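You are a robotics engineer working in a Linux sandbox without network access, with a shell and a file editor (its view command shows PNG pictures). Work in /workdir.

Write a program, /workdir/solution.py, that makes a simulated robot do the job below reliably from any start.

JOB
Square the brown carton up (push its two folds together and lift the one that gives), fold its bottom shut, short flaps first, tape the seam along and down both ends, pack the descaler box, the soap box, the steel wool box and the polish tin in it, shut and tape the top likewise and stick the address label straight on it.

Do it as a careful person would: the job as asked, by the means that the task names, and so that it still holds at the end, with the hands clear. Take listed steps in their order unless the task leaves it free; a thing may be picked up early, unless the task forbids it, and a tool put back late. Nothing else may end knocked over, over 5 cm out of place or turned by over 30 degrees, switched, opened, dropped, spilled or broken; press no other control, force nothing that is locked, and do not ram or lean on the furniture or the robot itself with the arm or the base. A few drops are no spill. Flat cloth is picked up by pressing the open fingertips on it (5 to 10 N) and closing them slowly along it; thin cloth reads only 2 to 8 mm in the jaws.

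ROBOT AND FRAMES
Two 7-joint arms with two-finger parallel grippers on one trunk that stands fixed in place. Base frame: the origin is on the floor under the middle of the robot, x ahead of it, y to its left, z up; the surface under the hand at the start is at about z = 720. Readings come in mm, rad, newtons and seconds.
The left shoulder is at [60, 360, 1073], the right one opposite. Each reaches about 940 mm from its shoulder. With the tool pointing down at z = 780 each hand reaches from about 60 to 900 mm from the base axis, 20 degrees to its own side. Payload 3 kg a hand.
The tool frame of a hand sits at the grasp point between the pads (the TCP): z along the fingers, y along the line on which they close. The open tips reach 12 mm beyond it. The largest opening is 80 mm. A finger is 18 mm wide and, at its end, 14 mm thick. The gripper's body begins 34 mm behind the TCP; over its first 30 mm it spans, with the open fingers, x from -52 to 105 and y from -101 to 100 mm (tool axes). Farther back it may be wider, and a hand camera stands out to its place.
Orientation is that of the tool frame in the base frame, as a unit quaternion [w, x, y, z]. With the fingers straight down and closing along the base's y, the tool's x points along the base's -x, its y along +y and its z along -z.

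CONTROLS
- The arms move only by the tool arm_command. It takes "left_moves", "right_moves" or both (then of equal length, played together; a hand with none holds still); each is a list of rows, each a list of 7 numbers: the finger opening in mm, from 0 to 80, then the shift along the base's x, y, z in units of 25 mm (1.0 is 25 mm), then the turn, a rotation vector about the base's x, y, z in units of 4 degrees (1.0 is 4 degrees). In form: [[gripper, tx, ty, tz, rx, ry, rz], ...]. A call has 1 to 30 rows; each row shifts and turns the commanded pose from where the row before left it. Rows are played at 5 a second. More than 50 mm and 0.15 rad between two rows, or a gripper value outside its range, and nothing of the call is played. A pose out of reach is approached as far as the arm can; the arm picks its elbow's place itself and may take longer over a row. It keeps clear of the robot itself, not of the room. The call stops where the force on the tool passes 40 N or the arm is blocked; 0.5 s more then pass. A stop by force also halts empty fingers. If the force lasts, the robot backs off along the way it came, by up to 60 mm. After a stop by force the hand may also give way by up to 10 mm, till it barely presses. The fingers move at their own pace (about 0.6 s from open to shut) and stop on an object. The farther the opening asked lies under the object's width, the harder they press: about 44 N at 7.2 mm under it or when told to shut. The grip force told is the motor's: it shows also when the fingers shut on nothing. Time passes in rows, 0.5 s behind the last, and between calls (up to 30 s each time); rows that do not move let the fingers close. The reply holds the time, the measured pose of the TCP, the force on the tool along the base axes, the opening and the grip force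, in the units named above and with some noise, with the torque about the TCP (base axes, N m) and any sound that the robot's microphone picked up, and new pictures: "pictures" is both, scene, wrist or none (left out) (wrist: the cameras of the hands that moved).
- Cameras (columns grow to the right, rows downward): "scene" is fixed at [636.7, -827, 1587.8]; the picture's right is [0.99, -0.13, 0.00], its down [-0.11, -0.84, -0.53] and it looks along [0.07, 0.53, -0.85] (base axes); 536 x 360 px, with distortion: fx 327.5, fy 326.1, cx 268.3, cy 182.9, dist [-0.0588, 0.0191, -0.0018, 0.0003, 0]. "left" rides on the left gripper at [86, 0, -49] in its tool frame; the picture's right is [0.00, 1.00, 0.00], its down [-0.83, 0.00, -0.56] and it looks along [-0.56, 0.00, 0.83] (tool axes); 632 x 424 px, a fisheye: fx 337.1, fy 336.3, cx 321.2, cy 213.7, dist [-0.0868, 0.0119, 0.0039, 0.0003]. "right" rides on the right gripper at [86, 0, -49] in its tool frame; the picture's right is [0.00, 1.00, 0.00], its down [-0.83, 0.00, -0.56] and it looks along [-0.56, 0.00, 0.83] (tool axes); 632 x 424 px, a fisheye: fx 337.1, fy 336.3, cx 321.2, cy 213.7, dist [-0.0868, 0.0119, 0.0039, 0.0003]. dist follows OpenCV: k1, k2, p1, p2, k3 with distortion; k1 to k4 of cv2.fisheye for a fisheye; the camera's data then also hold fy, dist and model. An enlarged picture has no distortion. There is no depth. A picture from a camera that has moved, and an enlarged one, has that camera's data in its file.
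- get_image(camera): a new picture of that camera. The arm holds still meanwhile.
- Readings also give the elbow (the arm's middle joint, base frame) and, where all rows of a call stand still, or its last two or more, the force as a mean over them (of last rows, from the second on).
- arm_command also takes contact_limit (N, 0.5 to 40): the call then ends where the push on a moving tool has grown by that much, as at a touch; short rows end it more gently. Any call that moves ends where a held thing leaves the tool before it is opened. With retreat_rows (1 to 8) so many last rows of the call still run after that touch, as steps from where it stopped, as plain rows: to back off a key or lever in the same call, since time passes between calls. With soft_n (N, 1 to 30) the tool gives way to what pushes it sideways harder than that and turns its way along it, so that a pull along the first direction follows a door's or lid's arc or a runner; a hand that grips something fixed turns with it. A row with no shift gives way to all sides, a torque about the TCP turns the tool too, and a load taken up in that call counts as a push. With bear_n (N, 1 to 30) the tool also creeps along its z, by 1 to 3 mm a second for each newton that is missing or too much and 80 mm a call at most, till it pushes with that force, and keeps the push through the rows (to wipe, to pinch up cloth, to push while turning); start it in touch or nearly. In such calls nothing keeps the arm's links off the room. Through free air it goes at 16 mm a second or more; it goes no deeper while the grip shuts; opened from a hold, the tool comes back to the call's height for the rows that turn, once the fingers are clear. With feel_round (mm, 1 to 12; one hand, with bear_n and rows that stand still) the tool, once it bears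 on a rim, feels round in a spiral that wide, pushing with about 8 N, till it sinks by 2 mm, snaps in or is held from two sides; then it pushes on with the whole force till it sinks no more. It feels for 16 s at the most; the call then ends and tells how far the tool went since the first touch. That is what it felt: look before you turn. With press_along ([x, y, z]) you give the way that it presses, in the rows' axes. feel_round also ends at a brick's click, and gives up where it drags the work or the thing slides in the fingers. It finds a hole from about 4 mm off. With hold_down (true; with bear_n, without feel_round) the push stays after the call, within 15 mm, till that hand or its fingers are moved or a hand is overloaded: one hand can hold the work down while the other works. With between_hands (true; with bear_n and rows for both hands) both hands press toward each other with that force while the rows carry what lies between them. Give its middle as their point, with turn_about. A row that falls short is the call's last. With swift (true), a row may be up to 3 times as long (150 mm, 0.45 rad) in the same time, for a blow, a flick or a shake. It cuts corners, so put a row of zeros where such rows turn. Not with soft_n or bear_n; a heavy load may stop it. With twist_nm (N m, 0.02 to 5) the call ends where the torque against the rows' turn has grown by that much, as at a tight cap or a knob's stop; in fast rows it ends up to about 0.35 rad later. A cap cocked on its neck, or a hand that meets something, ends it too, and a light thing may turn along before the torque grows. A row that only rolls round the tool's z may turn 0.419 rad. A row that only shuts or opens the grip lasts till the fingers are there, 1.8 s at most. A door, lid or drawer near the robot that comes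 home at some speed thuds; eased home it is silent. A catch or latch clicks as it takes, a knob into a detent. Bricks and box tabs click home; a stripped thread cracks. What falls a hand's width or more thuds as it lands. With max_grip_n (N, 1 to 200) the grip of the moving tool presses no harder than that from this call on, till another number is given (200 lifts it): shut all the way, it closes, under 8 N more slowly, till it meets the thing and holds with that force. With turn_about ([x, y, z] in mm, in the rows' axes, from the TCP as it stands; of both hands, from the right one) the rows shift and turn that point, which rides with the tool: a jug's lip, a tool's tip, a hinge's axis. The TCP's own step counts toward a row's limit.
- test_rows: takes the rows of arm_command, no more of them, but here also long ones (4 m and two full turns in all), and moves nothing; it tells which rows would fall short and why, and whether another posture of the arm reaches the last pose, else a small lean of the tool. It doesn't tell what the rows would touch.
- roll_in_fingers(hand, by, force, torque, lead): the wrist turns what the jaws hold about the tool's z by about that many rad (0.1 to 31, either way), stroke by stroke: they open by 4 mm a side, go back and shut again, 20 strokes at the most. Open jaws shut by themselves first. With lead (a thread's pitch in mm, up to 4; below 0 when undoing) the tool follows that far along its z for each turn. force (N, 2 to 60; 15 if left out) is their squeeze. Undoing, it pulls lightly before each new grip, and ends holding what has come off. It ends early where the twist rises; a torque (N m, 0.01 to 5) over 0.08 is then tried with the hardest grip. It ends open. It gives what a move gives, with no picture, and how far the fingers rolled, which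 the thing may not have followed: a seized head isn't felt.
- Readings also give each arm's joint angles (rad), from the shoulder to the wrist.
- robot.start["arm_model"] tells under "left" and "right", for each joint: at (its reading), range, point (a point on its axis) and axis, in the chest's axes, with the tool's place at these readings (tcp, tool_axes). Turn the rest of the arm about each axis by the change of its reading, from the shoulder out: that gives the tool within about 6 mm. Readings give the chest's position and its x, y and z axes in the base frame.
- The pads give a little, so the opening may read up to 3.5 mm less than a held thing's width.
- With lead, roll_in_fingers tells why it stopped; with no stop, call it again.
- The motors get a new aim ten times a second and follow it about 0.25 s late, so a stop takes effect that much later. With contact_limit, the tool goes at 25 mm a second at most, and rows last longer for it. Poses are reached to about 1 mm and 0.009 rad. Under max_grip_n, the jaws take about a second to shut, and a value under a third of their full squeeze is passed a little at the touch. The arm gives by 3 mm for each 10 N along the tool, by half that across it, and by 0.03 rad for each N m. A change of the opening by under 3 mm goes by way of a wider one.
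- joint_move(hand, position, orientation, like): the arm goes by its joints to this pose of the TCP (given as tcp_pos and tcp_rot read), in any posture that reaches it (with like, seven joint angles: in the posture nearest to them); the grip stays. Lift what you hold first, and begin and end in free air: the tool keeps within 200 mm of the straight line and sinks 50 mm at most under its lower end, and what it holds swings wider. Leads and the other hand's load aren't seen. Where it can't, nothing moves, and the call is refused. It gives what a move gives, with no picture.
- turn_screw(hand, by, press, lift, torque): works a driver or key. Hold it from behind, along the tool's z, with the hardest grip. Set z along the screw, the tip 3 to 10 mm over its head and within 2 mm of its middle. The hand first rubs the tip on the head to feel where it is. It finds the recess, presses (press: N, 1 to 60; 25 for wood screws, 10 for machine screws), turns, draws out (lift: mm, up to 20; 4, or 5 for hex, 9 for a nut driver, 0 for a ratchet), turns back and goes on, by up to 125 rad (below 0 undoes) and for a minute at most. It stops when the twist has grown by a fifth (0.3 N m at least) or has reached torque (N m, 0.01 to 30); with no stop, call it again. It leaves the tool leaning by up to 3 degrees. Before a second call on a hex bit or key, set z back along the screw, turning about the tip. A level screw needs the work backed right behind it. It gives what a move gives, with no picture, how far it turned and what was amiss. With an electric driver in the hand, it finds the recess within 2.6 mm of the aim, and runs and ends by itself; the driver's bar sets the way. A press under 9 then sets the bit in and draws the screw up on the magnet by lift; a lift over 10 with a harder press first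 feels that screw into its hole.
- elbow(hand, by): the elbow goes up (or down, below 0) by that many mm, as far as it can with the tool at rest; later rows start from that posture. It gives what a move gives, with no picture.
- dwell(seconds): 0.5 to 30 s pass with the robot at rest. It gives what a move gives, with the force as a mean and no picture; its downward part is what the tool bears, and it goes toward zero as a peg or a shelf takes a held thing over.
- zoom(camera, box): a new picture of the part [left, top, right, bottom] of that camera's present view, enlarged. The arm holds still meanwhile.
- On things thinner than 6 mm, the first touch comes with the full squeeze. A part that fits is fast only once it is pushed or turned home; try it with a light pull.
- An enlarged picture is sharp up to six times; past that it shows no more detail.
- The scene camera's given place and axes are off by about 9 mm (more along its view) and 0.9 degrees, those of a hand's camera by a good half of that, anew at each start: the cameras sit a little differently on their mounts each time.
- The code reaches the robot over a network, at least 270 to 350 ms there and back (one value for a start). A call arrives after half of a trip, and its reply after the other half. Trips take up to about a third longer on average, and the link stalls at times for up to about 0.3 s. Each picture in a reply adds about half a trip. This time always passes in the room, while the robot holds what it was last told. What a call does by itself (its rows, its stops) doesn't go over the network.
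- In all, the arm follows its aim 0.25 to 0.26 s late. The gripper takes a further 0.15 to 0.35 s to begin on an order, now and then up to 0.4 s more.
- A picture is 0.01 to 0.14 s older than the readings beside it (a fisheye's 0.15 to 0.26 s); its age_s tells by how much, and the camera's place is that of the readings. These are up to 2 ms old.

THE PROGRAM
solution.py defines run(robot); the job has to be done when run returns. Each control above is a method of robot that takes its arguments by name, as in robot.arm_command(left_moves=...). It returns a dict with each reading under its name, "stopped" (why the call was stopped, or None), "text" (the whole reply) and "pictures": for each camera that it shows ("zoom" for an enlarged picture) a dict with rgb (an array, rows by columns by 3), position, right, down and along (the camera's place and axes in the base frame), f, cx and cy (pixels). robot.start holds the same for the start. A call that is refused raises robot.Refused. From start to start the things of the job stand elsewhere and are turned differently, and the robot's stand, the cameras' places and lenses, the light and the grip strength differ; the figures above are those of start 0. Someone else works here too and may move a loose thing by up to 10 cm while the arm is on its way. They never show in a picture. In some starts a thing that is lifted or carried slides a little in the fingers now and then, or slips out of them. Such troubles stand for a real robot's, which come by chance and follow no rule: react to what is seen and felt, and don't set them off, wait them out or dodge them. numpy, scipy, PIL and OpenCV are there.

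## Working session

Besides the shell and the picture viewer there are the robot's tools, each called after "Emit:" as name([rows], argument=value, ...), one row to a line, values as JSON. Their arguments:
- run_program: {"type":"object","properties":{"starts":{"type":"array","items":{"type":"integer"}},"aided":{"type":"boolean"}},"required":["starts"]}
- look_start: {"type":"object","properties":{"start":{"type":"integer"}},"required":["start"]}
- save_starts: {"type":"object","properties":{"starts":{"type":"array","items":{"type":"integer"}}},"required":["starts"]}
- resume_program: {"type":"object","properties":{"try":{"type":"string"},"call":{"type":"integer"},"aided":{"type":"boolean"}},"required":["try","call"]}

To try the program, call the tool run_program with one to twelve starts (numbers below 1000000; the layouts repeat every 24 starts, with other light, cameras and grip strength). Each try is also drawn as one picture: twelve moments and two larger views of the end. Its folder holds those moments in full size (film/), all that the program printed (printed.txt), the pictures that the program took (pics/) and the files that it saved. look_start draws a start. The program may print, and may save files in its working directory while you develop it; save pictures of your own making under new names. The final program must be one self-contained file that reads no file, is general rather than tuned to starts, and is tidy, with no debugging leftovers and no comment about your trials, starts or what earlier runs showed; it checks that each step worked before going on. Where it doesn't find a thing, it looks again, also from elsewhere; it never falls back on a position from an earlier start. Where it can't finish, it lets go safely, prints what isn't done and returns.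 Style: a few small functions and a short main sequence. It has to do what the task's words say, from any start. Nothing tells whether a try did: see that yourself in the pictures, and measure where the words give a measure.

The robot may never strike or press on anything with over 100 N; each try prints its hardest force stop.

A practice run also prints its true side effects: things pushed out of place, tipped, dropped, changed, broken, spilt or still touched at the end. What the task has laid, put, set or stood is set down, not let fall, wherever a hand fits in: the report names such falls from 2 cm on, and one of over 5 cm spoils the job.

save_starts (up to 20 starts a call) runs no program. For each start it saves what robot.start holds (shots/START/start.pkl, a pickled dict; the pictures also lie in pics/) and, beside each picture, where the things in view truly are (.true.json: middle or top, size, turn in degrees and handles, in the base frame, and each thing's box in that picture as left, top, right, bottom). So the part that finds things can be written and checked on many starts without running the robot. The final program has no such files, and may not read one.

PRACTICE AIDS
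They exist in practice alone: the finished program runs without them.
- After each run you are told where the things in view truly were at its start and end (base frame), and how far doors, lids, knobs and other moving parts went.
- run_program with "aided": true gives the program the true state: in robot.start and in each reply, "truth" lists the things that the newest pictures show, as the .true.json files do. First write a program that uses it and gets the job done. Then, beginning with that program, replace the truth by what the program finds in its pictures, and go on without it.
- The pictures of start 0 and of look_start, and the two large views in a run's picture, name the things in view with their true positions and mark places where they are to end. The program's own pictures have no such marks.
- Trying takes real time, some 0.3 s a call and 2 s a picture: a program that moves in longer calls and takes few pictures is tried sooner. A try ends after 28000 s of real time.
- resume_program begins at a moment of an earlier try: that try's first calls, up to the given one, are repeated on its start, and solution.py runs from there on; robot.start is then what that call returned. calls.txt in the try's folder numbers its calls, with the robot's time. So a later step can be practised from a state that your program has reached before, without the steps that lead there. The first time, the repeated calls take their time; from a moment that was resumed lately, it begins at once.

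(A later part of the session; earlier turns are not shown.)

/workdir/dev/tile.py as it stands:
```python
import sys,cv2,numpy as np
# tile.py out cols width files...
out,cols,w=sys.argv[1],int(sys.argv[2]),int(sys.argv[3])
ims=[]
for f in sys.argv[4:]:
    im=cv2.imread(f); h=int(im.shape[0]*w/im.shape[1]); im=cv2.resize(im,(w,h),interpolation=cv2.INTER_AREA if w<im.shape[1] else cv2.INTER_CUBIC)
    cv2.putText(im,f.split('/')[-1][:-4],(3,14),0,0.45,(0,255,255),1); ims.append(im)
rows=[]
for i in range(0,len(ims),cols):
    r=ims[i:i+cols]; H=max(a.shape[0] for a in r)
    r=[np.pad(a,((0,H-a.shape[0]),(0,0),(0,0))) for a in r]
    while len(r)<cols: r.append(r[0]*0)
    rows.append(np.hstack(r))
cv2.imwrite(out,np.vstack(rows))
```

```bash
cd /workdir && cat src/h_pack.py src/i_label.py; cat dev/z_dev.py dev/an.sh dev/lg.sh dev/mk.sh
```

```text
# ---------------------------------------------------------------- packing

# For each good: where the fingertips hold it (along it, over its foot), the tool's pitch, and the fingers' place and axes
# in the carton. The near end stays empty, because the near flap is creased into it.
PACKING = {TIN: (0, 19, -13, vec(1, -45, -94.5), rot(Y, 8) @ rot(X, -13) @ CAMERA_LEFT),
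           STEEL_WOOL: (7, 25, 0, vec(19, 26.5, -92), CAMERA_RIGHT),
           SOAP: (10, 16, 0, vec(2, 26.5, -94.5), rot(Y, 3) @ CAMERA_RIGHT),
           DESCALER: (5, 30, 0, vec(2, 26.5, -62.5), CAMERA_RIGHT)}


def block(xs, ys, zs):
    return np.array(list(itertools.product(np.linspace(*xs, 5), np.linspace(*ys, 11), zs)))


def hand_shape(gap):
    """Points on the fingertips, the fingers' links, the hand's body and its camera, in the tool's frame."""
    half = np.vstack([block((-9, 9), (gap / 2, gap / 2 + 14), [12]), block((-9, 9), (gap / 2, gap / 2 + 37), [-28]),
                      block((-22, 22), (0, 101), [-34, -108]), block((70, 105), (0, 45), [-50, -88]),
                      block((-52, -28), (0, 30), [-50, -88])])
    return np.vstack([half, half * (1, -1, 1)])


def obstacles(room, but):
    """The things on the table as (place, half length, half width, top)."""
    feeder = Place(*room.label(14, 0, 0)[:2], room.label.yaw)
    return [(room.basket, 250, 145, BASKET_TOP), (feeder, 72, 60, LABEL_HEIGHT + 1), (room.carton, 128, 90, UPRIGHT + 90)] + [
        (good, GOODS[name][0][0] / 2, GOODS[name][0][1] / 2, good.origin[2] + GOODS[name][0][2])
        for name, good in room.goods.items() if name != but]


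def clearance(points, things):
    return min(np.c_[np.abs(place.local(points)[:, :2]) - (length, width), points[:, 2] - top].max(1).min()
               for place, length, width, top in things)


class Hold:
    """A way to hold a good: turned about the upright, rolled about its length and pitched about the closing line."""

    def __init__(self, hand, name, turn, height, roll, pitch):
        offset, best_height, best_pitch = PACKING[name][:3]
        self.hand, self.turn, self.height, self.gap = hand, turn, height, GOODS[name][0][1] + 14
        self.axes = rot(Z, turn) @ rot(X, roll) @ rot(Y, best_pitch + pitch) @ DOWN
        self.tip, self.shape = rot(Z, turn) @ vec(-offset, 0, height), hand_shape(self.gap)
        self.fits_in = hand.side < 0 and np.hypot(roll, pitch) < 9 and height >= best_height
        self.cost = 100 * (not self.fits_in) + abs(roll) * height / 12 + abs(pitch) / 2 + abs(height - best_height) / 3 + abs(turn) / 60

    def pose(self, good):
        axes = good.axes @ self.axes
        return good(*self.tip) - 12 * axes[:, 2], axes

    def free(self, good, things):
        position, axes = self.pose(good)
        if abs(wrap(good.yaw + self.turn)) > 115 or not self.hand.reaches(position, axes):
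            return False
        points = position + self.shape @ axes.T
        return points[:, 2].min() > good.origin[2] + 0.5 and clearance(points, things) > 2.5


def holds(left, right, name):
    """The ways to hold a good, the best first."""
    length, width, height = GOODS[name][0]
    turns = range(-90, 91, 30) if length == width else (0, 180)
    ways = itertools.product((right, left), [name], turns, {16, PACKING[name][1], height - 14},
                             (0, -6, 6, -12, 12, -18, 18), (0, -6, 6, -15, 15, -25, 25))
    return sorted((Hold(*way) for way in ways), key=lambda hold: hold.cost)


def free_spot(room, name, hold, direct):
    """The nearest place to which a good can be brought in one hold and from which it can be packed in another."""
    good, things, (length, width, _) = room.goods[name], obstacles(room, name), GOODS[name][0]
    foot = block((-length / 2 - 6, length / 2 + 6), (-width / 2 - 6, width / 2 + 6), [0])
    spots = [Place(x, y, good.yaw + turn, room.floor(vec(x, y, 0)))
             for x in range(575, 780, 12) for y in range(-200, 120, 12) for turn in (0, -30, 30, -60, 60)]
    for spot in sorted(spots, key=lambda spot: np.linalg.norm(spot.origin - good.origin) + abs(spot.yaw - good.yaw)):
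        points = spot.origin + foot @ spot.axes.T
        if clearance(points, things) < 4 or len({room.floor(point) for point in points}) > 1 or not hold.free(spot, things):
            continue
        nearby = [Place(*(spot.origin[:2] + off), spot.yaw, spot.origin[2]) for off in vec((6, 6), (-6, -6))]
        if all(any(way.free(place, things) for way in direct) for place in nearby):
            return spot


def plan_pick(left, right, room, name):
    """How to hold a good, and where to put it first if it cannot go into the carton in that hold."""
    ways, things = holds(left, right, name), obstacles(room, name)
    free = [hold for hold in ways if hold.free(room.goods[name], things)]
    if free and free[0].fits_in:
        return free[0], None
    for hold in free[:12]:
        spot = free_spot(room, name, hold, [way for way in ways if way.fits_in and way.cost < 6])
        if spot:
            return hold, spot
    raise Failed(f'there is no room to take hold of the {name}')


def pick(room, name, hold):
    """Takes a good, provided that a close look shows it still in its place."""
    hand, good = hold.hand, room.goods[name]
    position, axes = hold.pose(good)
    hand.move(vec(*position[:2] - 0.05 * (position[:2] - (60, 360 * hand.side)), 1000), axes, 80)
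    seen = room.find_good(hand.look(position + 115 * Z), name)
    if seen:
        room.goods[name] = seen = Place(*seen.origin[:2], good.yaw + wrap(seen.yaw - good.yaw, 180), seen.origin[2])
    if seen and seen.near(good, 14, 12):
        position, axes = hold.pose(seen)
        hand.move(position + 50 * Z, axes, hold.gap, tail=2)
        if hand.touch(-50 * Z, 5, 5) or not hand.grip(25, hold.gap - 3, 30):
            hand.release(hold.gap)
        hand.shift(70 * Z, step=20)
    return hand.load


def put_down(hold, spot):
    hand, (position, axes) = hold.hand, hold.pose(spot)
    hand.follow([(position + Z * height, axes, 0) for height in (75, 35)], step=20)
    hand.touch(-43 * Z, 3)
    hand.release(hold.gap)
    hand.shift(80 * Z, step=20)


def inside(box, x, y, z, axes, gap):
    """The pose with the fingertips at a point in the carton."""
    return box(x, y, z) - 12 * box.axes @ axes[:, 2], box.axes @ axes, gap


def look_in(right, room, name):
    """Finds the carton anew, and tells where a good shows in it; None if it does not."""
    _, y, floor = PACKING[name][3]
    for side in (-np.sign(y), np.sign(y)):
        room.carton = box = find_open(right, room.carton, UNFOLDED, side)[0]
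        spot = spot_good(right.view, name, Place(*box.origin[:2], box.yaw, UPRIGHT + floor), (-115, 115), (-80, 80))
        if spot is not None:
            return box.local(spot)


def lower_in(right, room, name, hold):
    """Lowers the held good into the carton and lets it go, unless it meets something on the way."""
    (x, y, floor), axes = PACKING[name][3:]
    half_hidden = find_open(right, room.carton, UNFOLDED, -np.sign(y))[0]
    room.carton = box = room.carton if half_hidden.near(room.carton, 18, 3) else half_hidden
    way = [(min(x, 8), 0.6 * y, hold.height + 104), (min(x, 8), 0.6 * y, hold.height + 70), (min(x, 8), y, 55),
           (min(x, 8), y, 15), (x, y, -10)]
    right.move(*inside(box, *way[0], axes, 0), tail=2)
    right.follow([inside(box, *at, axes, 0) for at in way[1:] + [(x, y, floor + hold.height - 8)]], step=6, contact_limit=4)
    tips = box.local(right.aim[0])[2] - 12
    if tips < floor + hold.height + 14:
        right.release(right.read('opening') + 9)
    right.follow([inside(box, *at, axes, None) for at in way[::-1] if at[2] > tips] + [inside(box, 0, 0, 230, axes, None)],
                 step=20, brushing=True)
    return not right.load


def push_to_far_end(left, right, room):
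    """The hand is too wide to reach the carton's end, so the fingers push the steel wool box there as they open."""
    def tip(x, z, lean, gap):
        return inside(room.carton, x, 26.5, z, rot(Y, lean) @ CAMERA_RIGHT, gap)
    spot = look_in(right, room, STEEL_WOOL)
    if spot is None or spot[0] > 76:
        return spot is not None
    x = np.clip(spot[0] - 49, -32, 4)
    lean = np.interp(x, (-32, -8), (17, 0))
    right.move(*tip(4, 160, 0, 0), max_grip_n=200)
    right.follow([tip(4, 10, 0, 0), tip(x, -36, lean, 0)], step=20, tail=3)
    if not right.move(*tip(x, -66, lean, 0), step=5, contact_limit=3):
        right.follow([tip(12, -66, 0, 0)] + [tip(12, -66, 0, gap) for gap in range(8, 73, 8)], step=4, tail=3, brushing=True)
    right.follow([tip(4, -36, 0, 40), tip(4, 130, 0, 40), tip(0, 230, 0, 40)], step=20, brushing=True)
    return False


def relay(left, right, room, name, hold, spot):
    """Brings a good to a better place on the table."""
    if hold.hand is left:
        right.move(vec(560, -400, 1080), DOWN)
    try:
        if pick(room, name, hold):
            put_down(hold, spot)
            room.goods[name] = spot
    except Stopped:
        hold.hand.withdraw()
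    hold.hand.rise(1000)
    park(left)


def carry_in(right, room, name, hold):
    """Brings the held good into the carton, or back to its place if it does not go in."""
    right.rise(990, step=30)
    if not any(lower_in(right, room, name, hold) for _ in range(2)):
        position, axes = hold.pose(room.goods[name])
        right.move(position + 240 * Z, axes)
        put_down(hold, room.goods[name])


def pack(left, right, room, name):
    """Packs one good, by way of a better place on the table if the right hand cannot take it straight."""
    hold, spot = plan_pick(left, right, room, name)
    if spot:
        relay(left, right, room, name, hold, spot)
        if room.goods[name] is spot:
            return False
    elif pick(room, name, hold):
        carry_in(right, room, name, hold)
    right.rise(1000)
    if look_in(right, room, name) is not None:
        return True
    room.find_goods(right, room.goods)
    return False


def pack_goods(left, right, room):
    for name in PACKING:
        room.carton = draw_in(right, room, room.carton, UNFOLDED)[0]
        attempt(f'the {name} was not packed', pack, left, right, room, name, tries=7)
        if name == STEEL_WOOL:
            attempt(f'the {name} does not slide to the far end', push_to_far_end, left, right, room, tries=5)
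        del room.goods[name]


# ---------------------------------------------------------------- the label

def label_pinch(frame, x, y, z, pitch, swing, gap=0):
    """The pose with the fingertips at a point, pointing ahead and down and swung sideways in the label's plane."""
    axes = frame.axes @ tool(vec(cos(pitch), 0, -sin(pitch)), -Y) @ rot(Y, -swing)
    return frame(x, y, z) - 12 * axes[:, 2], axes, gap


def brightness(view, label):
    return np.nanmedian(view.colours(patch(label, (-20, 45), (-28, 28), 0)))


def peel_label(left, right, room):
    """Pinches the label's free end, past the pads' groove, and peels it off the feeder, which then shows dark."""
    room.label = label = find_label(right, room.label, 15, 8)
    before = brightness(right.view, label)
    room.swing = next((a for a in (0, 8, 16) if right.reaches(*label_pinch(label, -26, 10, 15, 40, a)[:2])), 24)

    def tip(x, z, gap=0):
        return label_pinch(label, x, 0, z, 40, room.swing, gap)
    right.move(vec(660, -220, 1040), DOWN, 40)
    right.jump(vec(700, -200, 1000), tip(0, 0)[1], [0.3, 0.88, -0.02, 1.4, -1.42, 0.36, 0.18])
    right.follow([tip(-103, 90, 40), tip(-83, 6, 40)], tail=2)
    right.move(*tip(-34, 4, 40), step=8, tail=2)
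    right.follow([tip(-34, 4 + 11.5 * t, 40 - 40 * t) for t in np.arange(1, 9) / 8], tail=5, max_grip_n=200)
    right.follow([tip(-44, 30), tip(-64, 70)], step=6, brushing=True)
    right.move(*tip(-108, 140), step=15, tail=1, brushing=True)
    if brightness(right.look(), label) < 0.6 * before:
        return True
    right.release(40)
    right.go_home(vec(660, -220, 1040))
    return False


def lay_label(right, room):
    """Lets the label's hanging end down on the left top flap and lays the rest of it behind."""
    def tip(x, z, pitch, gap=0):
        return label_pinch(room.carton, x, 42, z + 6.5, pitch, room.swing, gap)
    right.follow([tip(0, 150, 50), tip(-5, 110, 50)], step=25, tail=2, brushing=True)
    right.follow([tip(-5, 85, 50), tip(-20, 65, 52), tip(-33, 45, 55), tip(-40, 25, 55)], step=6, tail=2, brushing=True)
    right.follow([tip(-40, 25, 55, gap) for gap in (4, 8, 12)], tail=3, brushing=True)
    right.follow([tip(-80, 24, 55, 12), tip(-95, 60, 55, 12)], step=4, brushing=True)
    right.move(*tip(-60, 200, 55, 12))
    right.go_home(room.carton(0, 0, 240))


def find_laid_label(right, room):
    room.carton = box = find_shut(right, room.carton)
    poses = [overhead(*box(dx, dy, 200), box.yaw - 90, 20) for dx, dy in ((0, 20), (-40, -20), (30, 40))]
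    place = Place(*box(0, 42, 0)[:2], box.yaw, box.origin[2] + 7)
    label = seek(right, 'the label on the carton', LABEL, place, 25, 12, 0.52, poses)
    if not label.near(place, 30, 8):
        raise Failed('the label does not lie straight on the flap')
    return label


def stick_label(left, right, room):
    left.go_home(vec(480, 260, 1080))
    attempt('the label does not come off the feeder', peel_label, left, right, room)
    lay_label(right, room)
    label = find_laid_label(right, room)
    for x in (44, 15, -15, -44):
        right.move(label(x, 0, 28), label.axes @ DOWN, 30, tail=1)
        right.touch(-26 * Z, 7, 3)
        right.shift(18 * Z)
    right.shift(100 * Z)
    find_laid_label(right, room)


# ======== development only
import pickle, sys, time, traceback
np.set_printoptions(precision=1, suppress=True, linewidth=220)
LOG = open('log.txt', 'w', buffering=1)
def log(*a): print(*a, file=LOG)
class Spy:
    def __init__(s, robot):
        s.r, s.start, s.Refused, s.n, s.truth, s.fresh, s.looks = robot, robot.start, robot.Refused, 0, {}, {}, []
        s.aided = 'truth' in robot.start
    def __getattr__(s, name):
        def call(**k):
            st = [f for f in traceback.extract_stack() if f.filename.endswith('solution.py')]
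            where = [f for f in st if f.name not in ('call', 'travel', 'play', 'follow', 'move', 'shift', 'run', 'job', 'touch', 'bear', 'grip', 'jump', 'wait', 'look', 'rise', '<lambda>', 'attempt', 'spied', 'seek', 'scene', 'release', 'go_home', 'job', '<genexpr>')]
            tag = '/'.join(f.name for f in where[-2:]) + (':%d' % where[-1].lineno if where else '')
            try: r = getattr(s.r, name)(**k)
            except Exception as e: log('REFUSED', tag, name, e); raise
            s.n += 1
            if r.get('pictures') and 'truth' in r: s.fresh = {t['name']: t for t in r['truth']}; s.truth.update(s.fresh)
            hs = [h for h in (LEFT, RIGHT) if h + '_moves' in k or k.get('hand') == h]
            ex = [t for t in r['text'].split('\n') if t and not t.startswith(('clock', 'left_', 'right_', 'chest', 'stopped')) and 'so far' not in t and 'allow a turn' not in t and 'picture' not in t.lower()]
            o = ' '.join(f"{h[0]}{np.round(r[h+'_tcp_pos']).astype(int).tolist()} F{np.round(r[h+'_contact_force']).astype(int).tolist()} M{np.round(r[h+'_moment'],1).tolist()} g{r[h+'_opening']}" + (f" q{np.round(r[h+'_joint angles'],1).tolist()}" if name == 'joint_move' or ex else '') for h in hs).replace(', ', ',')
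            stop = r.get('stopped') and ('touch' if 'as was asked' in r['stopped'] else 'STOP ' + r['stopped'][11:100])
            if name != 'get_image' or 'heard' in r['text']: log(s.n, '%.0fs' % r.get('clock', 0), tag, 'J' if name == 'joint_move' else 'B' if 'bear_n' in k else '', o, stop or '', 'TXT %s' % [e[:170] for e in ex] if ex else '')
            s.last = r
            return r
        return call
    def scene(s):
        if not s.aided: return {}
        T = dict(s.fresh); s.get_image(camera='scene'); T.update(s.fresh); return T
def brief(T):
    c = T.get('brown carton')
    o = {n[13:].replace(' flap', '').replace('bottom', 'B').replace('top', 'T').replace(' ', ''): round(t['now']) for n, t in T.items() if 'now' in t and 'carton' in n and abs(t['now']) > 2 and ('wall' not in n or 'back' in n)}
    return f"{c and (c['centre'], c['yaw'], c['tilt'])} {o}"
def true_box(T, z):
    c = T['brown carton']; skew = T.get('brown carton back wall', {'now': 92})['now'] - 90
    up = z < 850
    p = vec(*c['centre']) + rot(Z, c['yaw']) @ vec(1.5 * skew, -86.5 if up else 86.5, 0)
    return Place(p[0], p[1], c['yaw'], z, 1)
def show(p): return f'({p.origin[0]:.1f},{p.origin[1]:.1f}/{p.yaw:.1f} s{p.score:.2f})'
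def diff(p, q, per=360): return f'ERR({p.origin[0]-q.origin[0]:.1f},{p.origin[1]-q.origin[1]:.1f}/{wrap(p.yaw-q.yaw,per):.1f})'
_look = Hand.look
def look(self, *a):
    v = _look(self, *a); S.view = (S.n, self.name, self.mount, v.picture); S.truth_at_look = dict(S.fresh); return v
Hand.look = look
def keep(name, T, a):
    S.looks.append((name, getattr(S, 'view', None), T, [x for x in a if isinstance(x, (dict, str)) and 'Place' not in repr(x)], [(*x.origin, x.yaw) for x in a if isinstance(x, Place)])); pickle.dump(S.looks, open('looks.pkl', 'wb'))
def spy(name, after, scene=True):
    f = globals()[name]
    def spied(*a, **k):
        miss = None
        try: r = f(*a, **k)
        except Failed as e: log('   MISS', name, e); r = None; miss = e
        T = S.scene() if scene else dict(S.fresh); keep(name, T, a)
        try: r2 = after(r, T, *a)
        except KeyError as e: r2 = None; S.aided and log('   no truth', name, e)
        if r2 is not None: log('   BAD FIND')
        if miss: raise miss
        return r
    globals()[name] = spied
def judge(r, t, per=360):
    if r: log('      ', diff(r, t, per))
    return t if not r or np.linalg.norm((r.origin - t.origin)[:2]) > 9 or abs(wrap(r.yaw - t.yaw, per)) > 5 else None
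def _flat(r, T, *a):
    log('   flat', r and (show(r[0]), r[1]), brief(T)); c = T['brown carton']; r and judge(r[0], Place(*c['centre'][:2], c['yaw'] + 90))
def _lying(r, T, *a):
    log('   lying', r and show(r), brief(T)); c = T['brown carton']; return judge(r, Place(*c['centre'][:2], c['yaw'] + 90))
def _gun(r, T, *a):
    log('   gun', r and show(r)); c = T['blue tape gun']; judge(r, Place(*c['centre'][:2], c['yaw']))
def _label(r, T, *a):
    c = T.get('address label'); log('   label', r and show(r), c and (c['centre'], c['yaw'], c['tilt'], c['foot_top_z'])); c = T['address label']
    return judge(r, Place(*c['centre'][:2], c['yaw'] + 90, c['centre'][2]))
def _state(r, T, *a): log('   state', r if isinstance(r, (bool, np.bool_)) else '', brief(T), [(n, T[n]['centre'], T[n].get('yaw'), T[n].get('tilt')) for n in ('blue tape gun',) if n in T])
def _open(r, T, right, guess, angles, *a):
    log('   box', r and (show(r[0]), [float(v) for v in r[1].values()][:2]), brief(T))
    t = true_box(T, guess.origin[2]); up = guess.origin[2] < 850; k = 'top' if up else 'bottom'
    A = {fl: T.get(f'brown carton {n} {k} flap', {'now': angles[fl]})['now'] for fl, n in ((FAR, 'right'), (NEAR, 'left'))}
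    if judge(r and r[0], t) or max(abs(r[1][f] - A[f]) for f in A) > 12: return t, {**angles, **A}
def _shut(r, T, right, guess):
    log('   shut', r and show(r), brief(T)); return judge(r, true_box(T, guess.origin[2]))
def _goods(r, T, *a):
    room = next(x for x in a if isinstance(x, Room)); b = room.carton
    log('   goods', r if r is None else np.round(r).tolist(), [(n[:4], np.round(b.local(vec(*T[n]['centre']))).tolist(), T[n].get('yaw'), T[n].get('tilt')) for n in GOODS if n in T and abs(b.local(vec(*T[n]['centre']))[1]) < 100])
def _plan(r, T, *a):
    if r: h, spot = r; log('   plan', a[3], h.hand.name, h.turn, h.height, np.round(h.axes[:, 2], 2).tolist(), spot and show(spot))
def _picked(r, T, room, name, hold):
    p, R = hold.hand.pose(); t = T[name]; log('   in hand', r, R.T @ (vec(*t['centre']) - p), t['tilt'], 'want', hold.axes.T @ (vec(0, 0, GOODS[name][0][2] / 2) - hold.tip) + (0, 0, 12))
_fg = Room.find_good
def find_good(self, view, name):
    r = _fg(self, view, name); t = S.fresh.get(name); keep('good', dict(S.fresh), [name])
    log('   good', name, r and show(r), r and t and diff(r, Place(*t['centre'][:2], t['yaw'] if 'box' in name else 0), 180)); return r
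Room.find_good = find_good
_st = shows_tape
def shows_tape(v, b): r = _st(v, b); log('   shows tape', r); return r
_br = brightness
def brightness(v, l): r = _br(v, l); log('   brightness', r); return r
_tne = tape_near_end
def tape_near_end(gun):
    h = gun.hand; t = None
    if S.aided: h.look(); p, R = h.pose(); t = S.fresh.get('blue tape gun')
    log('   gun in hand', t and -DOWN @ R.T @ (vec(*t['centre']) - p), 'roller', gun.roller(), 'ff', h.read('finger_force')); _tne(gun)
for n, f, sc in (('find_flat', _flat, 0), ('find_gun', _gun, 0), ('find_lying', _lying, 1), ('find_label', _label, 0), ('find_laid_label', _label, 1), ('find_open', _open, 1), ('find_shut', _shut, 1), ('take_over', _state, 1),
                 ('lay_tape', _state, 1), ('look_in', _goods, 0), ('plan_pick', _plan, 0), ('pick', _picked, 1)): spy(n, f, sc)
def dump(o): return ('P', *o.origin, o.yaw) if isinstance(o, Place) else {k: dump(v) for k, v in o.items()} if isinstance(o, dict) else o
def undump(o): return Place(o[1], o[2], o[4], o[3]) if isinstance(o, tuple) and o[0] == 'P' else {k: undump(v) for k, v in o.items()} if isinstance(o, dict) else o
def marked(k, what, step):
    def job(left, right, room):
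        S.room = (left, right, room); log('=====', k, what, 'after call', S.n)
        pickle.dump((S.n, dump(room.__dict__), [(h.mount, h.aim, h.gap, h.load) for h in (left, right)]), open(f'state{k}.pkl', 'wb')); step(left, right, room)
    return what, job
STEPS = tuple(marked(k, *s) for k, s in enumerate(STEPS))
def resumed(robot, folder, k):
    global S
    S = Spy(robot); left, right = Hand(S, LEFT), Hand(S, RIGHT); room = Room.__new__(Room)
    S.n, d, hs = pickle.load(open(f'/workdir/runs/{folder}/state{k}.pkl', 'rb')); room.__dict__ = undump(d)
    for h, v in zip((left, right), hs): h.mount, h.aim, h.gap, h.load = v
    return left, right, room
_run = run
def run(robot):
    global S
    S = Spy(robot)
    try: _run(S)
    except Exception: log(traceback.format_exc()); print(traceback.format_exc()[-100:])
    try:
        if S.aided and getattr(S, 'room', None) and S.room[2].carton.origin[2] == UPRIGHT:
            _, right, room = S.room; b = room.carton; right.rise(1050)
            for at, h in (((-215, 0, 130), -90), ((0, 0, 250), -90), ((180, -20, 110), -130)): right.look(*overhead(*b(*at), h, 0)); keep('inspect', {}, [])
            right.move(*overhead(600, -600, 1080))
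    except Exception: log(traceback.format_exc())
    try: log('END', S.n, brief(S.scene()))
    except Exception: pass
#!/bin/sh
# anomalies in runs
for r in "$@"; do echo "#### $r"; grep -E "STOP|BAD FIND|MISS|leant|out of reach|REFUSED|Traceback|thud|shows tape False|back_off:|=====" /workdir/runs/$r/log.txt | grep -v "crease_short.*held thing" | sed -e 's/ M\[[^]]*\]//g' -e 's/ q\[[^]]*\]//g' -e 's/  */ /g' -e "s/'//g" -e 's/approached as far as the arm can//' -e 's/===== \(.\) .* after call/=\1@/' -e 's/; the commanded.*TXT/ TXT/' | cut -c1-190 | awk '/^=/{printf "%s ",$0;n=1;next}{if(n)print "";n=0;print}END{print ""}'; done
#!/bin/sh
# lg.sh run from to : compact log
sed -n "${2:-1},${3:-9999}p" /workdir/runs/$1/log.txt | sed -e 's/ M\[[^]]*\]//g' -e 's/ q\[[^]]*\]//g' -e 's/  */ /g' -e "s/'//g" | cut -c1-${4:-170}
#!/bin/sh
# mk.sh [final]
cd /workdir
if [ "$1" = final ]; then cat src/[a-y]_*.py > solution.py; else cat src/[a-y]_*.py dev/z_dev.py $1 > solution.py; fi
python3 -m pyflakes solution.py 2>/dev/null; python3 -c "import runpy,os; os.chdir('/tmp'); runpy.run_path('/workdir/solution.py')"; wc -l solution.py
```

```bash
cd /workdir && grep -n "^119 \|^172 " runs/079_start122/log.txt | cut -c1-20; awk '/^119 /,0' runs/079_start122/log.txt | sed -e 's/ q\[[^]]*\]//g' -e 's/  */ /g' -e "s/'//g" | cut -c1-220; ls runs/079_start122 runs/079_start122/film
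```

```text
runs/079_start122:
calls.txt
film
film.png
log.txt
looks.pkl
pics
printed.txt
solution.py
state0.pkl
state1.pkl
state2.pkl

runs/079_start122/film:
00_0s.png
01_35s.png
02_61s.png
03_87s.png
04_117s.png
05_162s.png
06_202s.png
07_242s.png
08_289s.png
09_344s.png
10_414s.png
11_481s.png
```

```bash
cd /workdir && awk '/^220 /,0' runs/079_start124/log.txt | sed -e 's/ M\[[^]]*\]//g' -e 's/ q\[[^]]*\]//g' -e 's/  */ /g' -e "s/'//g" | cut -c1-200
```

```text
(no output)
```

```bash
cd /workdir && wc -l runs/079_start122/log.txt runs/079_start124/log.txt; grep -n "=====" runs/079_start122/log.txt runs/079_start124/log.txt; awk '/===== 2/,0' runs/079_start122/log.txt | sed -e 's/ q\[[^]]*\]//g' -e 's/  */ /g' -e "s/'//g" | cut -c1-220
```

```text
  182 runs/079_start122/log.txt
  281 runs/079_start124/log.txt
  463 total
runs/079_start122/log.txt:24:===== 0 square the carton up after call 19
runs/079_start122/log.txt:75:===== 1 fold the bottom shut after call 66
runs/079_start122/log.txt:129:===== 2 tape the bottom after call 119
runs/079_start124/log.txt:24:===== 0 square the carton up after call 19
runs/079_start124/log.txt:76:===== 1 fold the bottom shut after call 68
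runs/079_start124/log.txt:129:===== 2 tape the bottom after call 120
runs/079_start124/log.txt:187:===== 3 turn the carton over after call 174
runs/079_start124/log.txt:210:===== 4 pack the goods after call 196
===== 2 tape the bottom after call 119
120 309s tape_seam/find_shut:1072 r[629,-311,1136] F[0,0,0] M[0.0,-0.0,0.0] g80.0 
 shut (629.6,-312.2/3.3 s0.48) ([632.0, -400.0, 856.0], 3.0, 90) {backB: 90, leftB: 93, frontB: 84, backwall: 92, rightB: 92}
 ERR(-1.2,1.2/0.3)
123 313s drag_gun/find_gun:559 r[621,-578,1081] F[0,0,0] M[0.0,0.0,0.0] g80.0 
 gun (735.4,-637.0/-6.8 s0.71)
 no truth find_gun blue tape gun
125 316s take_gun/drag_gun:984 r[669,-645,800] F[0,0,0] M[-0.0,0.0,0.0] g56.3 
126 320s take_gun/drag_gun:985 r[669,-646,748] F[1,-1,-1] M[0.0,0.0,-0.0] g56.3 
127 322s take_gun/drag_gun:985 r[669,-646,749] F[0,-2,2] M[0.1,0.2,-0.0] g22.0 
128 324s take_gun/drag_gun:987 r[650,-637,748] F[3,-1,5] M[0.0,0.1,-0.0] g22.0 
129 326s take_gun/drag_gun:988 r[650,-637,748] F[0,0,0] M[-0.0,0.0,-0.0] g32.2 
130 329s lay_tape/take_gun:994 r[690,-642,746] F[-1,0,0] M[0.0,-0.0,0.0] g32.2 
131 332s lay_tape/take_gun:995 r[691,-642,746] F[-2,0,-1] M[0.0,-0.2,0.0] g21.9 
132 333s lay_tape/take_gun:996 r[691,-642,760] F[0,-1,-5] M[-0.0,0.2,-0.0] g21.9 
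133 336s lay_tape/take_gun:997 r[640,-611,940] F[0,0,-4] M[-0.0,0.2,0.0] g21.9 
134 340s run_gun/tape_far_end:1013 r[656,-486,1104] F[0,0,-4] M[-0.0,0.2,-0.0] g21.9 
135 343s run_gun/tape_far_end:1014 r[807,-301,1028] F[1,1,2] M[0.1,-0.1,0.0] g22.1 
136 344s run_gun/tape_far_end:1016 r[803,-301,1028] F[1,0,2] M[0.0,0.2,-0.0] g22.0 touch 
137 345s run_gun/tape_far_end:1018 r[803,-301,1028] F[1,-1,5] M[0.0,0.3,0.0] g22.0 
138 347s run_gun/tape_far_end:1019 B r[800,-302,1029] F[2,0,6] M[0.0,-0.0,-0.0] g22.0 
139 349s run_gun/tape_far_end:1020 B r[794,-302,1069] F[2,-1,-4] M[0.1,-0.2,-0.0] g21.8 
140 350s run_gun/tape_far_end:1021 r[792,-302,1069] F[2,0,-3] M[0.0,-0.3,-0.0] g21.8 
141 353s run_gun/climb_edge:1027 r[745,-305,1096] F[4,0,-4] M[0.1,-0.5,-0.1] g22.3 
142 355s run_gun/climb_edge:1031 r[745,-305,1102] F[4,1,-3] M[0.1,-0.4,-0.0] g22.3 
143 357s run_gun/climb_edge:1031 r[745,-304,1106] F[2,0,-4] M[0.0,-0.4,-0.0] g22.3 
144 359s run_gun/climb_edge:1030 B r[745,-304,1093] F[5,0,-2] M[0.1,-0.5,-0.0] g22.3 
145 360s tape_seam/lay_tape:1092 r[745,-305,1139] F[2,0,-4] M[-0.0,-0.2,-0.0] g22.3 
146 362s tape_seam/lay_tape:1092 r[636,-366,1137] F[0,-1,0] M[0.0,-0.0,0.0] g0.0 STOP row 7 (right hand): the held thing left the tool; the commanded pose is now the measured 
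147 364s back_off/withdraw:414 r[637,-364,1137] F[1,0,0] M[-0.0,0.0,-0.0] g11.7 
148 366s back_off/withdraw:416 r[640,-409,1137] F[0,0,0] M[-0.0,-0.0,0.0] g11.7 
149 367s back_off/withdraw:418 r[640,-408,1137] F[0,0,0] M[0.0,-0.0,-0.0] g11.7 
150 369s lay_tape/back_off:422 J r[560,-409,1080] F[0,0,0] M[0.0,0.0,-0.0] g11.7 
151 373s lay_tape/find_shut:1072 r[629,-313,1143] F[1,0,-1] M[0.0,-0.0,0.0] g79.9 
 shut (630.2,-312.2/3.1 s0.46) ([632.0, -400.0, 856.0], 3.0, 90) {backB: 90, leftB: 93, frontB: 84, backwall: 92, rightB: 92}
 ERR(-0.7,1.2/0.1)
 state False ([632.0, -400.0, 856.0], 3.0, 90) {backB: 90, leftB: 93, frontB: 84, backwall: 92, rightB: 92} []
155 378s drag_gun/find_gun:559 r[621,-577,1081] F[1,0,0] M[0.0,-0.0,0.0] g79.9 
157 381s drag_gun/find_gun:559 r[569,-638,1080] F[0,0,1] M[-0.0,0.0,-0.0] g79.9 
159 384s drag_gun/find_gun:560 r[664,-447,1078] F[0,0,1] M[0.0,0.0,0.0] g79.9 
161 414s drag_gun/find_gun:560 r[568,-637,1082] F[0,0,0] M[-0.0,0.0,0.0] g79.9 
163 442s drag_gun/find_gun:560 r[620,-576,1080] F[0,0,-1] M[-0.0,-0.0,0.0] g79.9 
 MISS find_gun the tape gun was not found
 gun None
 no truth find_gun blue tape gun
 MISS lay_tape the tape gun was not found
 state ([633.0, -400.0, 856.0], 3.0, 90) {backB: 90, leftB: 93, frontB: 83, backwall: 92, rightB: 92} [(blue tape gun, [793.0, -442.0, 747.0], 73.0, 176)]
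166 473s withdraw:414 r[620,-576,1080] F[0,0,0] M[0.0,0.0,0.0] g79.9 
167 475s withdraw:416 r[631,-578,1124] F[0,0,0] M[-0.0,0.0,-0.0] g79.9 
168 476s withdraw:418 r[631,-578,1124] F[0,0,0] M[0.0,-0.0,0.0] g79.9 
169 478s withdraw:414 l[600,-304,923] F[1,1,15] M[-0.0,0.1,0.0] g12.1 
170 479s withdraw:416 l[596,-268,942] F[0,0,2] M[0.0,0.0,0.0] g12.0 
171 481s withdraw:418 l[598,-268,1010] F[1,0,0] M[0.0,-0.0,-0.0] g12.0 
END 171 ([619.0, -378.0, 856.0], -1.0, 90) {backB: 54, leftB: 93, frontB: 53, backwall: 92, rightB: 93}
```

```bash
cd /workdir && awk '/===== 4/,0' runs/079_start124/log.txt | sed -e 's/ M\[[^]]*\]//g' -e 's/ q\[[^]]*\]//g' -e 's/  */ /g' -e "s/'//g" | cut -c1-200 | tail -42
```

```text
223 554s pack/pick:1267 r[725,-133,761] F[1,0,0] g50.0 
224 556s pack/pick:1269 r[725,-134,830] F[0,0,-1] g50.0 
 in hand True [-8.2 0.8 12.9] 0 want [-7. 0. 16.]
226 559s pack/carry_in:1346 r[726,-136,990] F[0,1,0] g50.0 
227 561s lower_in/find_open:782 r[662,-274,1043] F[-1,-1,0] g0.3 STOP row 9 (right hand): the held thing left the tool; the commanded pose is now the measured TXT [heard: thud]
 MISS find_open stopped in row 9 (right hand): the held thing left the tool; the commanded pose is now the measured one
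 box None ([627.0, -255.0, 772.0], -1.0, 90) {frontB: 90, leftB: 90, backB: 90, leftT: 12, backwall: 92, rightB: 90}
 BAD FIND
229 564s back_off/withdraw:414 r[663,-272,1042] F[0,0,0] g12.0 
230 565s back_off/withdraw:416 r[666,-268,1086] F[0,1,0] g12.0 
231 566s back_off/withdraw:418 r[665,-268,1086] F[0,0,0] g12.0 
232 569s pack_goods/back_off:422 J r[560,-268,1080] F[-1,1,1] g12.0 
 plan steel wool box right 0 25 [0.0, 0.0, -1.0] None
233 571s pack/pick:1260 r[692,-143,1000] F[0,0,0] g79.9 
234 572s pack/pick:1261 r[725,-133,878] F[0,0,0] g79.9 
 good steel wool box (703.6,-206.6/27.2 s0.00) ERR(-0.4,0.4/0.2)
 in hand False [ 27. -71.7 134.3] 5 want [-7. 0. 16.]
237 575s pack_goods/pack:1362 r[724,-133,997] F[1,1,-1] g79.9 
238 578s look_in/find_open:782 r[630,-343,1072] F[0,0,1] g79.9 
 box ((631.6,-341.0/-1.8 s0.46), [0.0, 10.5]) ([627.0, -255.0, 772.0], -1.0, 90) {leftT: 12, backwall: 92, backB: 90, frontB: 90}
 ERR(2.8,0.5/-0.8)
241 586s look_in/find_open:782 r[633,-337,1072] F[0,0,0] g79.9 
 box ((631.6,-341.6/-1.2 s0.46), [0.0, 10.5]) ([627.0, -255.0, 772.0], -1.0, 90) {leftT: 12, backwall: 92, frontB: 90, backB: 90}
 ERR(2.8,-0.1/-0.2)
 goods None [(poli, [-4.0, -43.0, -79.0], -177.0, 0)]
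244 591s pack/find_goods:606 r[600,0,1040] F[0,0,0] g79.9 
 good soap box (615.4,-48.0/4.6 s0.00) ERR(0.4,1.0/0.6)
 good steel wool box (704.0,-206.6/26.2 s0.00) ERR(0.0,0.4/-0.8)
 good descaler box (724.6,-39.6/5.2 s0.00) ERR(-0.4,1.4/1.2)
 MISS plan_pick there is no room to take hold of the steel wool box
246 594s withdraw:414 r[600,0,1040] F[0,0,1] g79.9 
247 595s withdraw:416 r[612,0,1083] F[0,1,0] g79.9 
248 596s withdraw:418 r[612,0,1083] F[1,0,0] g79.9 
249 598s withdraw:414 l[480,260,1080] F[0,0,0] g11.8 
250 600s withdraw:416 l[482,260,1126] F[1,0,0] g11.8 
251 601s withdraw:418 l[481,260,1126] F[1,1,0] g11.8 
252 602s r[612,0,1083] F[0,0,0] g79.9 
253 605s r[416,-340,947] F[0,0,0] g79.9 
255 608s r[631,-340,1070] F[0,0,0] g79.9 
257 611s r[813,-365,929] F[0,0,0] g79.9 
259 617s r[599,-602,1080] F[0,0,0] g79.9 
END 259 ([627.0, -255.0, 772.0], -1.0, 90) {rightB: 90, backwall: 92, backB: 90, frontB: 90, leftT: 12}
```

```bash
cd /workdir && cat runs/079_start122/printed.txt | tail -20; sed -n 125,150p runs/079_start122/calls.txt | cut -c1-160; ls runs/079_start122/pics | tail -30
```

```text
Stopped: the tape gun was not found. Not done: tape the bottom, turn the carton over, pack the goods, fold the top shut, tape the top, stick the label on
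125 316.3 s arm_command
126 319.8 s arm_command
127 322.5 s arm_command
128 323.9 s arm_command
129 326.4 s arm_command
130 329.1 s arm_command
131 331.6 s arm_command
132 333.0 s arm_command
133 336.0 s arm_command
134 339.5 s arm_command
135 342.7 s arm_command
136 344.2 s arm_command
137 345.3 s arm_command
138 346.9 s arm_command
139 349.4 s arm_command
140 350.4 s arm_command
141 353.3 s arm_command
142 354.9 s arm_command
143 356.6 s arm_command
144 358.7 s arm_command
145 360.1 s arm_command
146 362.3 s arm_command
147 364.2 s arm_command
148 365.6 s arm_command
149 366.6 s arm_command
150 369.3 s joint_move
132_scene.json
132_scene.png
146_scene.json
146_scene.png
148_right.json
148_right.png
149_scene.json
149_scene.png
151_right.json
151_right.png
182_right.json
182_right.png
183_scene.json
183_scene.png
184_scene.json
184_scene.png
186_right.json
186_right.png
188_right.json
188_right.png
190_right.json
190_right.png
193_right.json
193_right.png
196_right.json
196_right.png
197_scene.json
197_scene.png
204_scene.json
204_scene.png
```

View /workdir/runs/079_start122/film/09_344s.png

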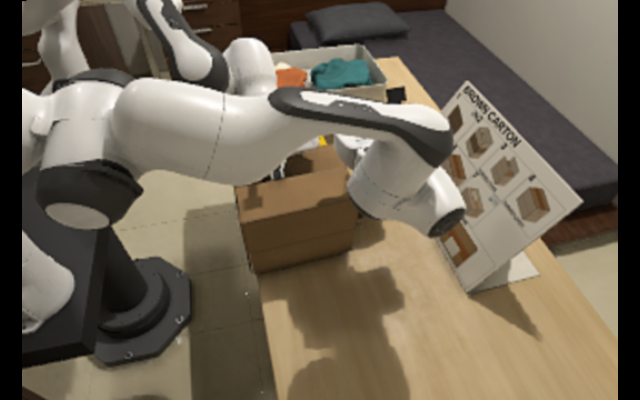

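```bash
cd /workdir && python3 dev/tile.py view/t.png 2 620 runs/079_start122/pics/204_scene.png runs/079_start122/pics/190_right.png runs/079_start122/pics/182_right.png runs/079_start122/pics/186_right.png
```

```text
(no output)
```

View /workdir/view/t.png

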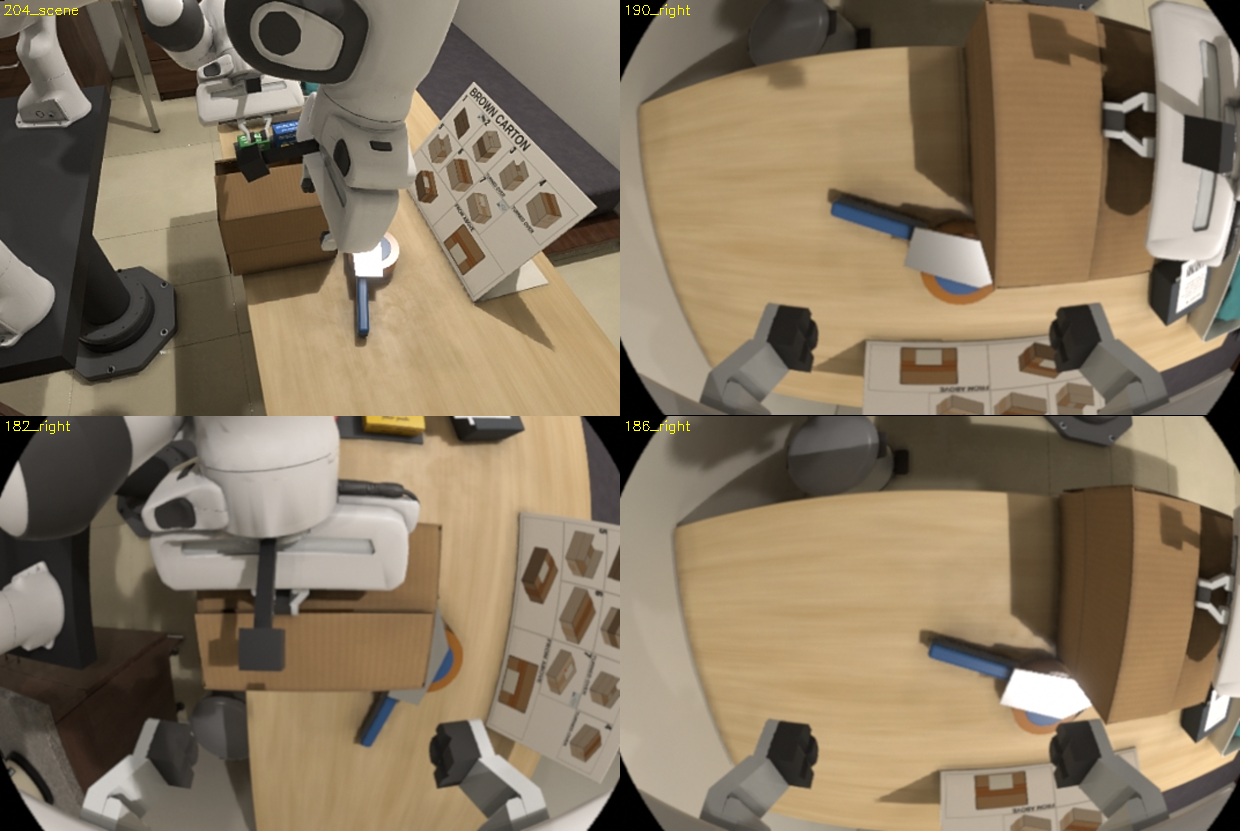

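```bash
cd /workdir && grep -H "left the tool" runs/0[5-9]*/log.txt | grep -v "crease_short\|fold_short\|lift_off\|press_at\|fold_long\|lay_label\|open_flat\|peel_label\|push_to_far" | sed -e 's/ M\[[^]]*\]//g' -e 's/ q\[[^]]*\]//g' -e 's/  */ /g' -e "s/'//g" -e 's/the held thing left the tool; the commanded pose is now the measured//' -e 's/runs.//' -e 's/.log.txt//' | cut -c1-150; for s in 123 137; do echo "## $s"; grep -A8 -m1 "take_over:" runs/079_start$s/log.txt | sed -e 's/ M\[[^]]*\]//g' -e 's/ q\[[^]]*\]//g' -e 's/  */ /g' -e "s/'//g" | cut -c1-170; grep -m2 " shut " runs/079_start$s/log.txt | cut -c1-200; done
```

```text
058_start9:48 138s make_square/roll_square:645 r[484,-386,769] F[-1,1,0] g0.0 STOP row 14 (right hand):  
059_start106:8 16s r[677,-741,801] F[-1,-1,1] g0.2 STOP row 2 (right hand):  
059_start106:<run_path>.Stopped: stopped in row 2 (right hand):  one
059_start3:10 19s r[673,-723,952] F[0,1,1] g0.1 STOP row 1 (right hand):  
059_start3:<run_path>.Stopped: stopped in row 1 (right hand):  one
060_start103:11 17s cycle:1435 r[688,-665,809] F[-1,1,-1] g0.0 STOP row 1 (right hand):  
060_start106:151 241s cycle:1435 r[644,-16,813] F[0,0,-1] g0.1 STOP row 1 (right hand):  
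061_start103:15 42s r[685,-667,898] F[-2,1,1] g0.2 STOP row 9 (right hand):  
061_start12:105 233s r[679,-711,869] F[-1,1,1] g0.1 STOP row 8 (right hand):  
062_start12:211 547s pack/carry_in:1235 r[610,31,991] F[0,-1,0] g11.6 STOP row 6 (right hand):  TXT [heard: thud]
062_start12:373 913s lay_tape/take_gun:915 r[677,-704,887] F[0,-1,2] g0.1 STOP row 8 (right hand):  
062_start12: MISS lay_tape stopped in row 8 (right hand):  one
062_start9:211 532s pack/carry_in:1235 r[722,47,991] F[0,0,0] g1.9 STOP row 6 (right hand):  TXT [heard: thud]
062_start9:224 555s pack/carry_in:1235 r[724,44,991] F[0,0,1] g9.2 STOP row 6 (right hand):  TXT [heard: thud]
062_start9:328 766s lower_in/find_open:714 r[637,-297,1068] F[-1,-1,0] g5.8 STOP row 13 (right hand):  
062_start9: MISS find_open stopped in row 13 (right hand):  one
062_start9:427 996s lay_tape/return_gun:921 r[689,-620,797] F[1,0,0] g0.0 STOP row 5 (right hand):  
063_start12:385 936s lay_tape/take_gun:923 r[649,-660,866] F[-2,0,2] g0.0 STOP row 9 (right hand):  
063_start12: MISS lay_tape stopped in row 9 (right hand):  one
065_start65:208 542s pack/carry_in:1339 r[658,-102,990] F[0,0,-1] g33.1 STOP row 6 (right hand):  TXT [heard: thud]
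066_start31:158 410s lay_tape/take_gun:1004 r[633,-612,918] F[0,0,2] g0.0 STOP row 12 (right hand):  
066_start31: MISS lay_tape stopped in row 12 (right hand):  one
067_start30:163 331s r[682,-714,798] F[0,0,-1] g0.0 STOP row 5 (right hand):  TXT [heard: thud]
067_start30: stopped stopped in row 5 (right hand):  one
069_start31:141 363s run_gun/tape_far_end:1025 r[799,-290,1043] F[-1,1,0] g0.0 STOP row 1 (right hand):  
079_start122:146 362s tape_seam/lay_tape:1092 r[636,-366,1137] F[0,-1,0] g0.0 STOP row 7 (right hand):  
079_start124:227 561s lower_in/find_open:782 r[662,-274,1043] F[-1,-1,0] g0.3 STOP row 9 (right hand):  TXT [heard: thud]
079_start124: MISS find_open stopped in row 9 (right hand):  one
079_start132:204 506s lower_in/find_open:782 r[727,43,991] F[0,-2,0] g17.9 STOP row 2 (right hand):  
079_start132: MISS find_open stopped in row 2 (right hand):  one
## 123
126 319s fold_together/take_over:898 B r[643,-351,923] F[-3,1,16] g0.1 
127 320s take_over/press_at:886 l[612,-286,947] F[1,2,1] g0.2 
128 321s take_over/press_at:887 l[598,-308,946] F[0,3,1] g0.2 
129 324s take_over/press_at:888 l[597,-309,924] F[0,0,3] g0.2 touch 
130 326s take_over/press_at:889 B l[598,-309,923] F[-3,-1,16] g0.2 
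131 329s fold_together/take_over:900 r[643,-482,1026] F[1,1,0] g0.1 
 state ([631.0, -407.0, 856.0], 3.0, 90) {frontB: 53, backB: 90, rightB: 92, leftB: 93, backwall: 92} []
===== 2 tape the bottom after call 132
133 335s tape_seam/find_shut:1072 r[627,-318,1136] F[0,-2,0] g79.6 
===== 1 fold the bottom shut after call 81
   shut (629.0,-319.8/3.0 s0.46) ([631.0, -407.0, 856.0], 3.0, 90) {'backB': 90, 'leftB': 93, 'frontB': 53, 'backwall': 92, 'rightB': 92}
## 137
121 310s fold_together/take_over:898 B r[653,-343,923] F[-1,1,13] g0.2 
122 312s take_over/press_at:886 l[619,-276,946] F[2,0,2] g0.0 
123 313s take_over/press_at:887 l[605,-298,945] F[1,2,2] g0.0 
124 315s take_over/press_at:888 l[606,-299,923] F[0,1,4] g0.0 
125 317s take_over/press_at:889 B l[605,-300,923] F[-3,1,17] g0.0 
126 319s fold_together/take_over:900 r[649,-472,1026] F[0,1,0] g0.2 
 state ([638.0, -399.0, 856.0], 2.0, 90) {frontB: 53, backB: 90, rightB: 92, leftB: 94, backwall: 92} []
===== 2 tape the bottom after call 127
128 326s tape_seam/find_shut:1072 r[634,-307,1137] F[1,-1,0] g79.9 
===== 1 fold the bottom shut after call 75
   shut (636.8,-312.6/2.2 s0.43) ([638.0, -399.0, 856.0], 2.0, 90) {'backB': 90, 'leftB': 94, 'frontB': 53, 'backwall': 92, 'rightB': 92}
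```

```bash
cd /workdir && cat dev/t_over.py | head -40; cat dev/x_room.py; sed -n 1,40p dev/u.py
```

```text
import re,glob,numpy as np
out=[]
for f in sorted(glob.glob('/workdir/runs/0[5-9]*/log.txt')):
    L=open(f).read().split('\n')
    for i,l in enumerate(L):
        if 'take_over/press_at' in l and ' B ' in l and i+2<len(L) and 'state' in L[i+2]:
            p=np.array(eval(re.search(r' l(\[.*?\])',l).group(1)),float); F=re.search(r'F(\[.*?\])',l).group(1)
            m=re.search(r'\((\[.*?\]), ([-\d.]+), \d+\) (\{.*?\})',L[i+2])
            if not m: continue
            c,yaw,A=np.array(eval(m.group(1))),float(m.group(2)),eval(m.group(3)); top=c[2]<800
            a=np.radians(yaw); d=p-c; y=-np.sin(a)*d[0]+np.cos(a)*d[1]+(86.5 if top else -86.5)
            k='T' if top else 'B'
            out.append((k,round(y,1),'left',A.get(('front' if top else 'back')+k),'right',A.get(('back' if top else 'front')+k),p[2],F,yaw,f[14:26]))
for o in sorted(out,key=lambda o:o[:2]): print(*o)
def run(robot):
    global S
    S = Spy(robot); left, right = Hand(S, LEFT), Hand(S, RIGHT)
    def tell(): log(right.read('elbow'), right.read('joint angles').tolist())
    try:
        right.rise(1100)
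        right.move(vec(620, -680, 1000), DOWN, 32)
        axes = rot(Z,5)@tool(X,Z)
        right.jump(vec(560,-680,950), axes, [-1.8, 1.0, 0.9, 2.7, 2.3, 1.16, -0.63]); tell()
        for p in ((460,-600,920),(465,-470,900),(470,-420,830),(470,-415,744),(470,-420,830),(465,-470,900),(460,-600,920),(560,-680,950)):
            right.move(vec(*p),tail=1); tell()
        right.move(vec(460,-600,850),tail=1); tell()
        right.call('elbow', hand=RIGHT, by=80); tell(); right.aim = right.pose()
        for p in ((455,-433,770),(470,-415,744)):
            right.move(vec(*p),tail=1); tell()
    except Exception: log(traceback.format_exc()); tell()
import sys,json; sys.path.insert(0,'/workdir/dev')
from lib0 import *
def load(f):
    f=f.replace('.png','')
    p=json.load(open(f+'.json')); p['rgb']=cv2.imread(f+'.png')[:,:,::-1].copy(); return p
def tri(obs):
    M=np.zeros((3,3)); b=np.zeros(3); L=[]
    for p,u,v in obs:
        d=ray(p,u,v); N=np.eye(3)-np.outer(d,d); M+=N; b+=N@A(p['position']); L.append((N,A(p['position'])))
    x=np.linalg.solve(M,b); return x,[round(float(np.linalg.norm(N@(x-o))),1) for N,o in L]
def ortho(p,o,ex,ey,w,h,s=1):
    "picture of the plane through o; columns along ex, rows along ey; w,h mm; s px/mm"
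    u,v=np.meshgrid(np.arange(int(w*s))/s-w/2,np.arange(int(h*s))/s-h/2)
    P=A(o)+u[...,None]*A(ex)+v[...,None]*A(ey); q=proj(p,P).astype(np.float32)
    return cv2.remap(p['rgb'],q[...,0],q[...,1],cv2.INTER_CUBIC)
def save(f,im): cv2.imwrite(f,np.ascontiguousarray(im[:,:,::-1]))
```

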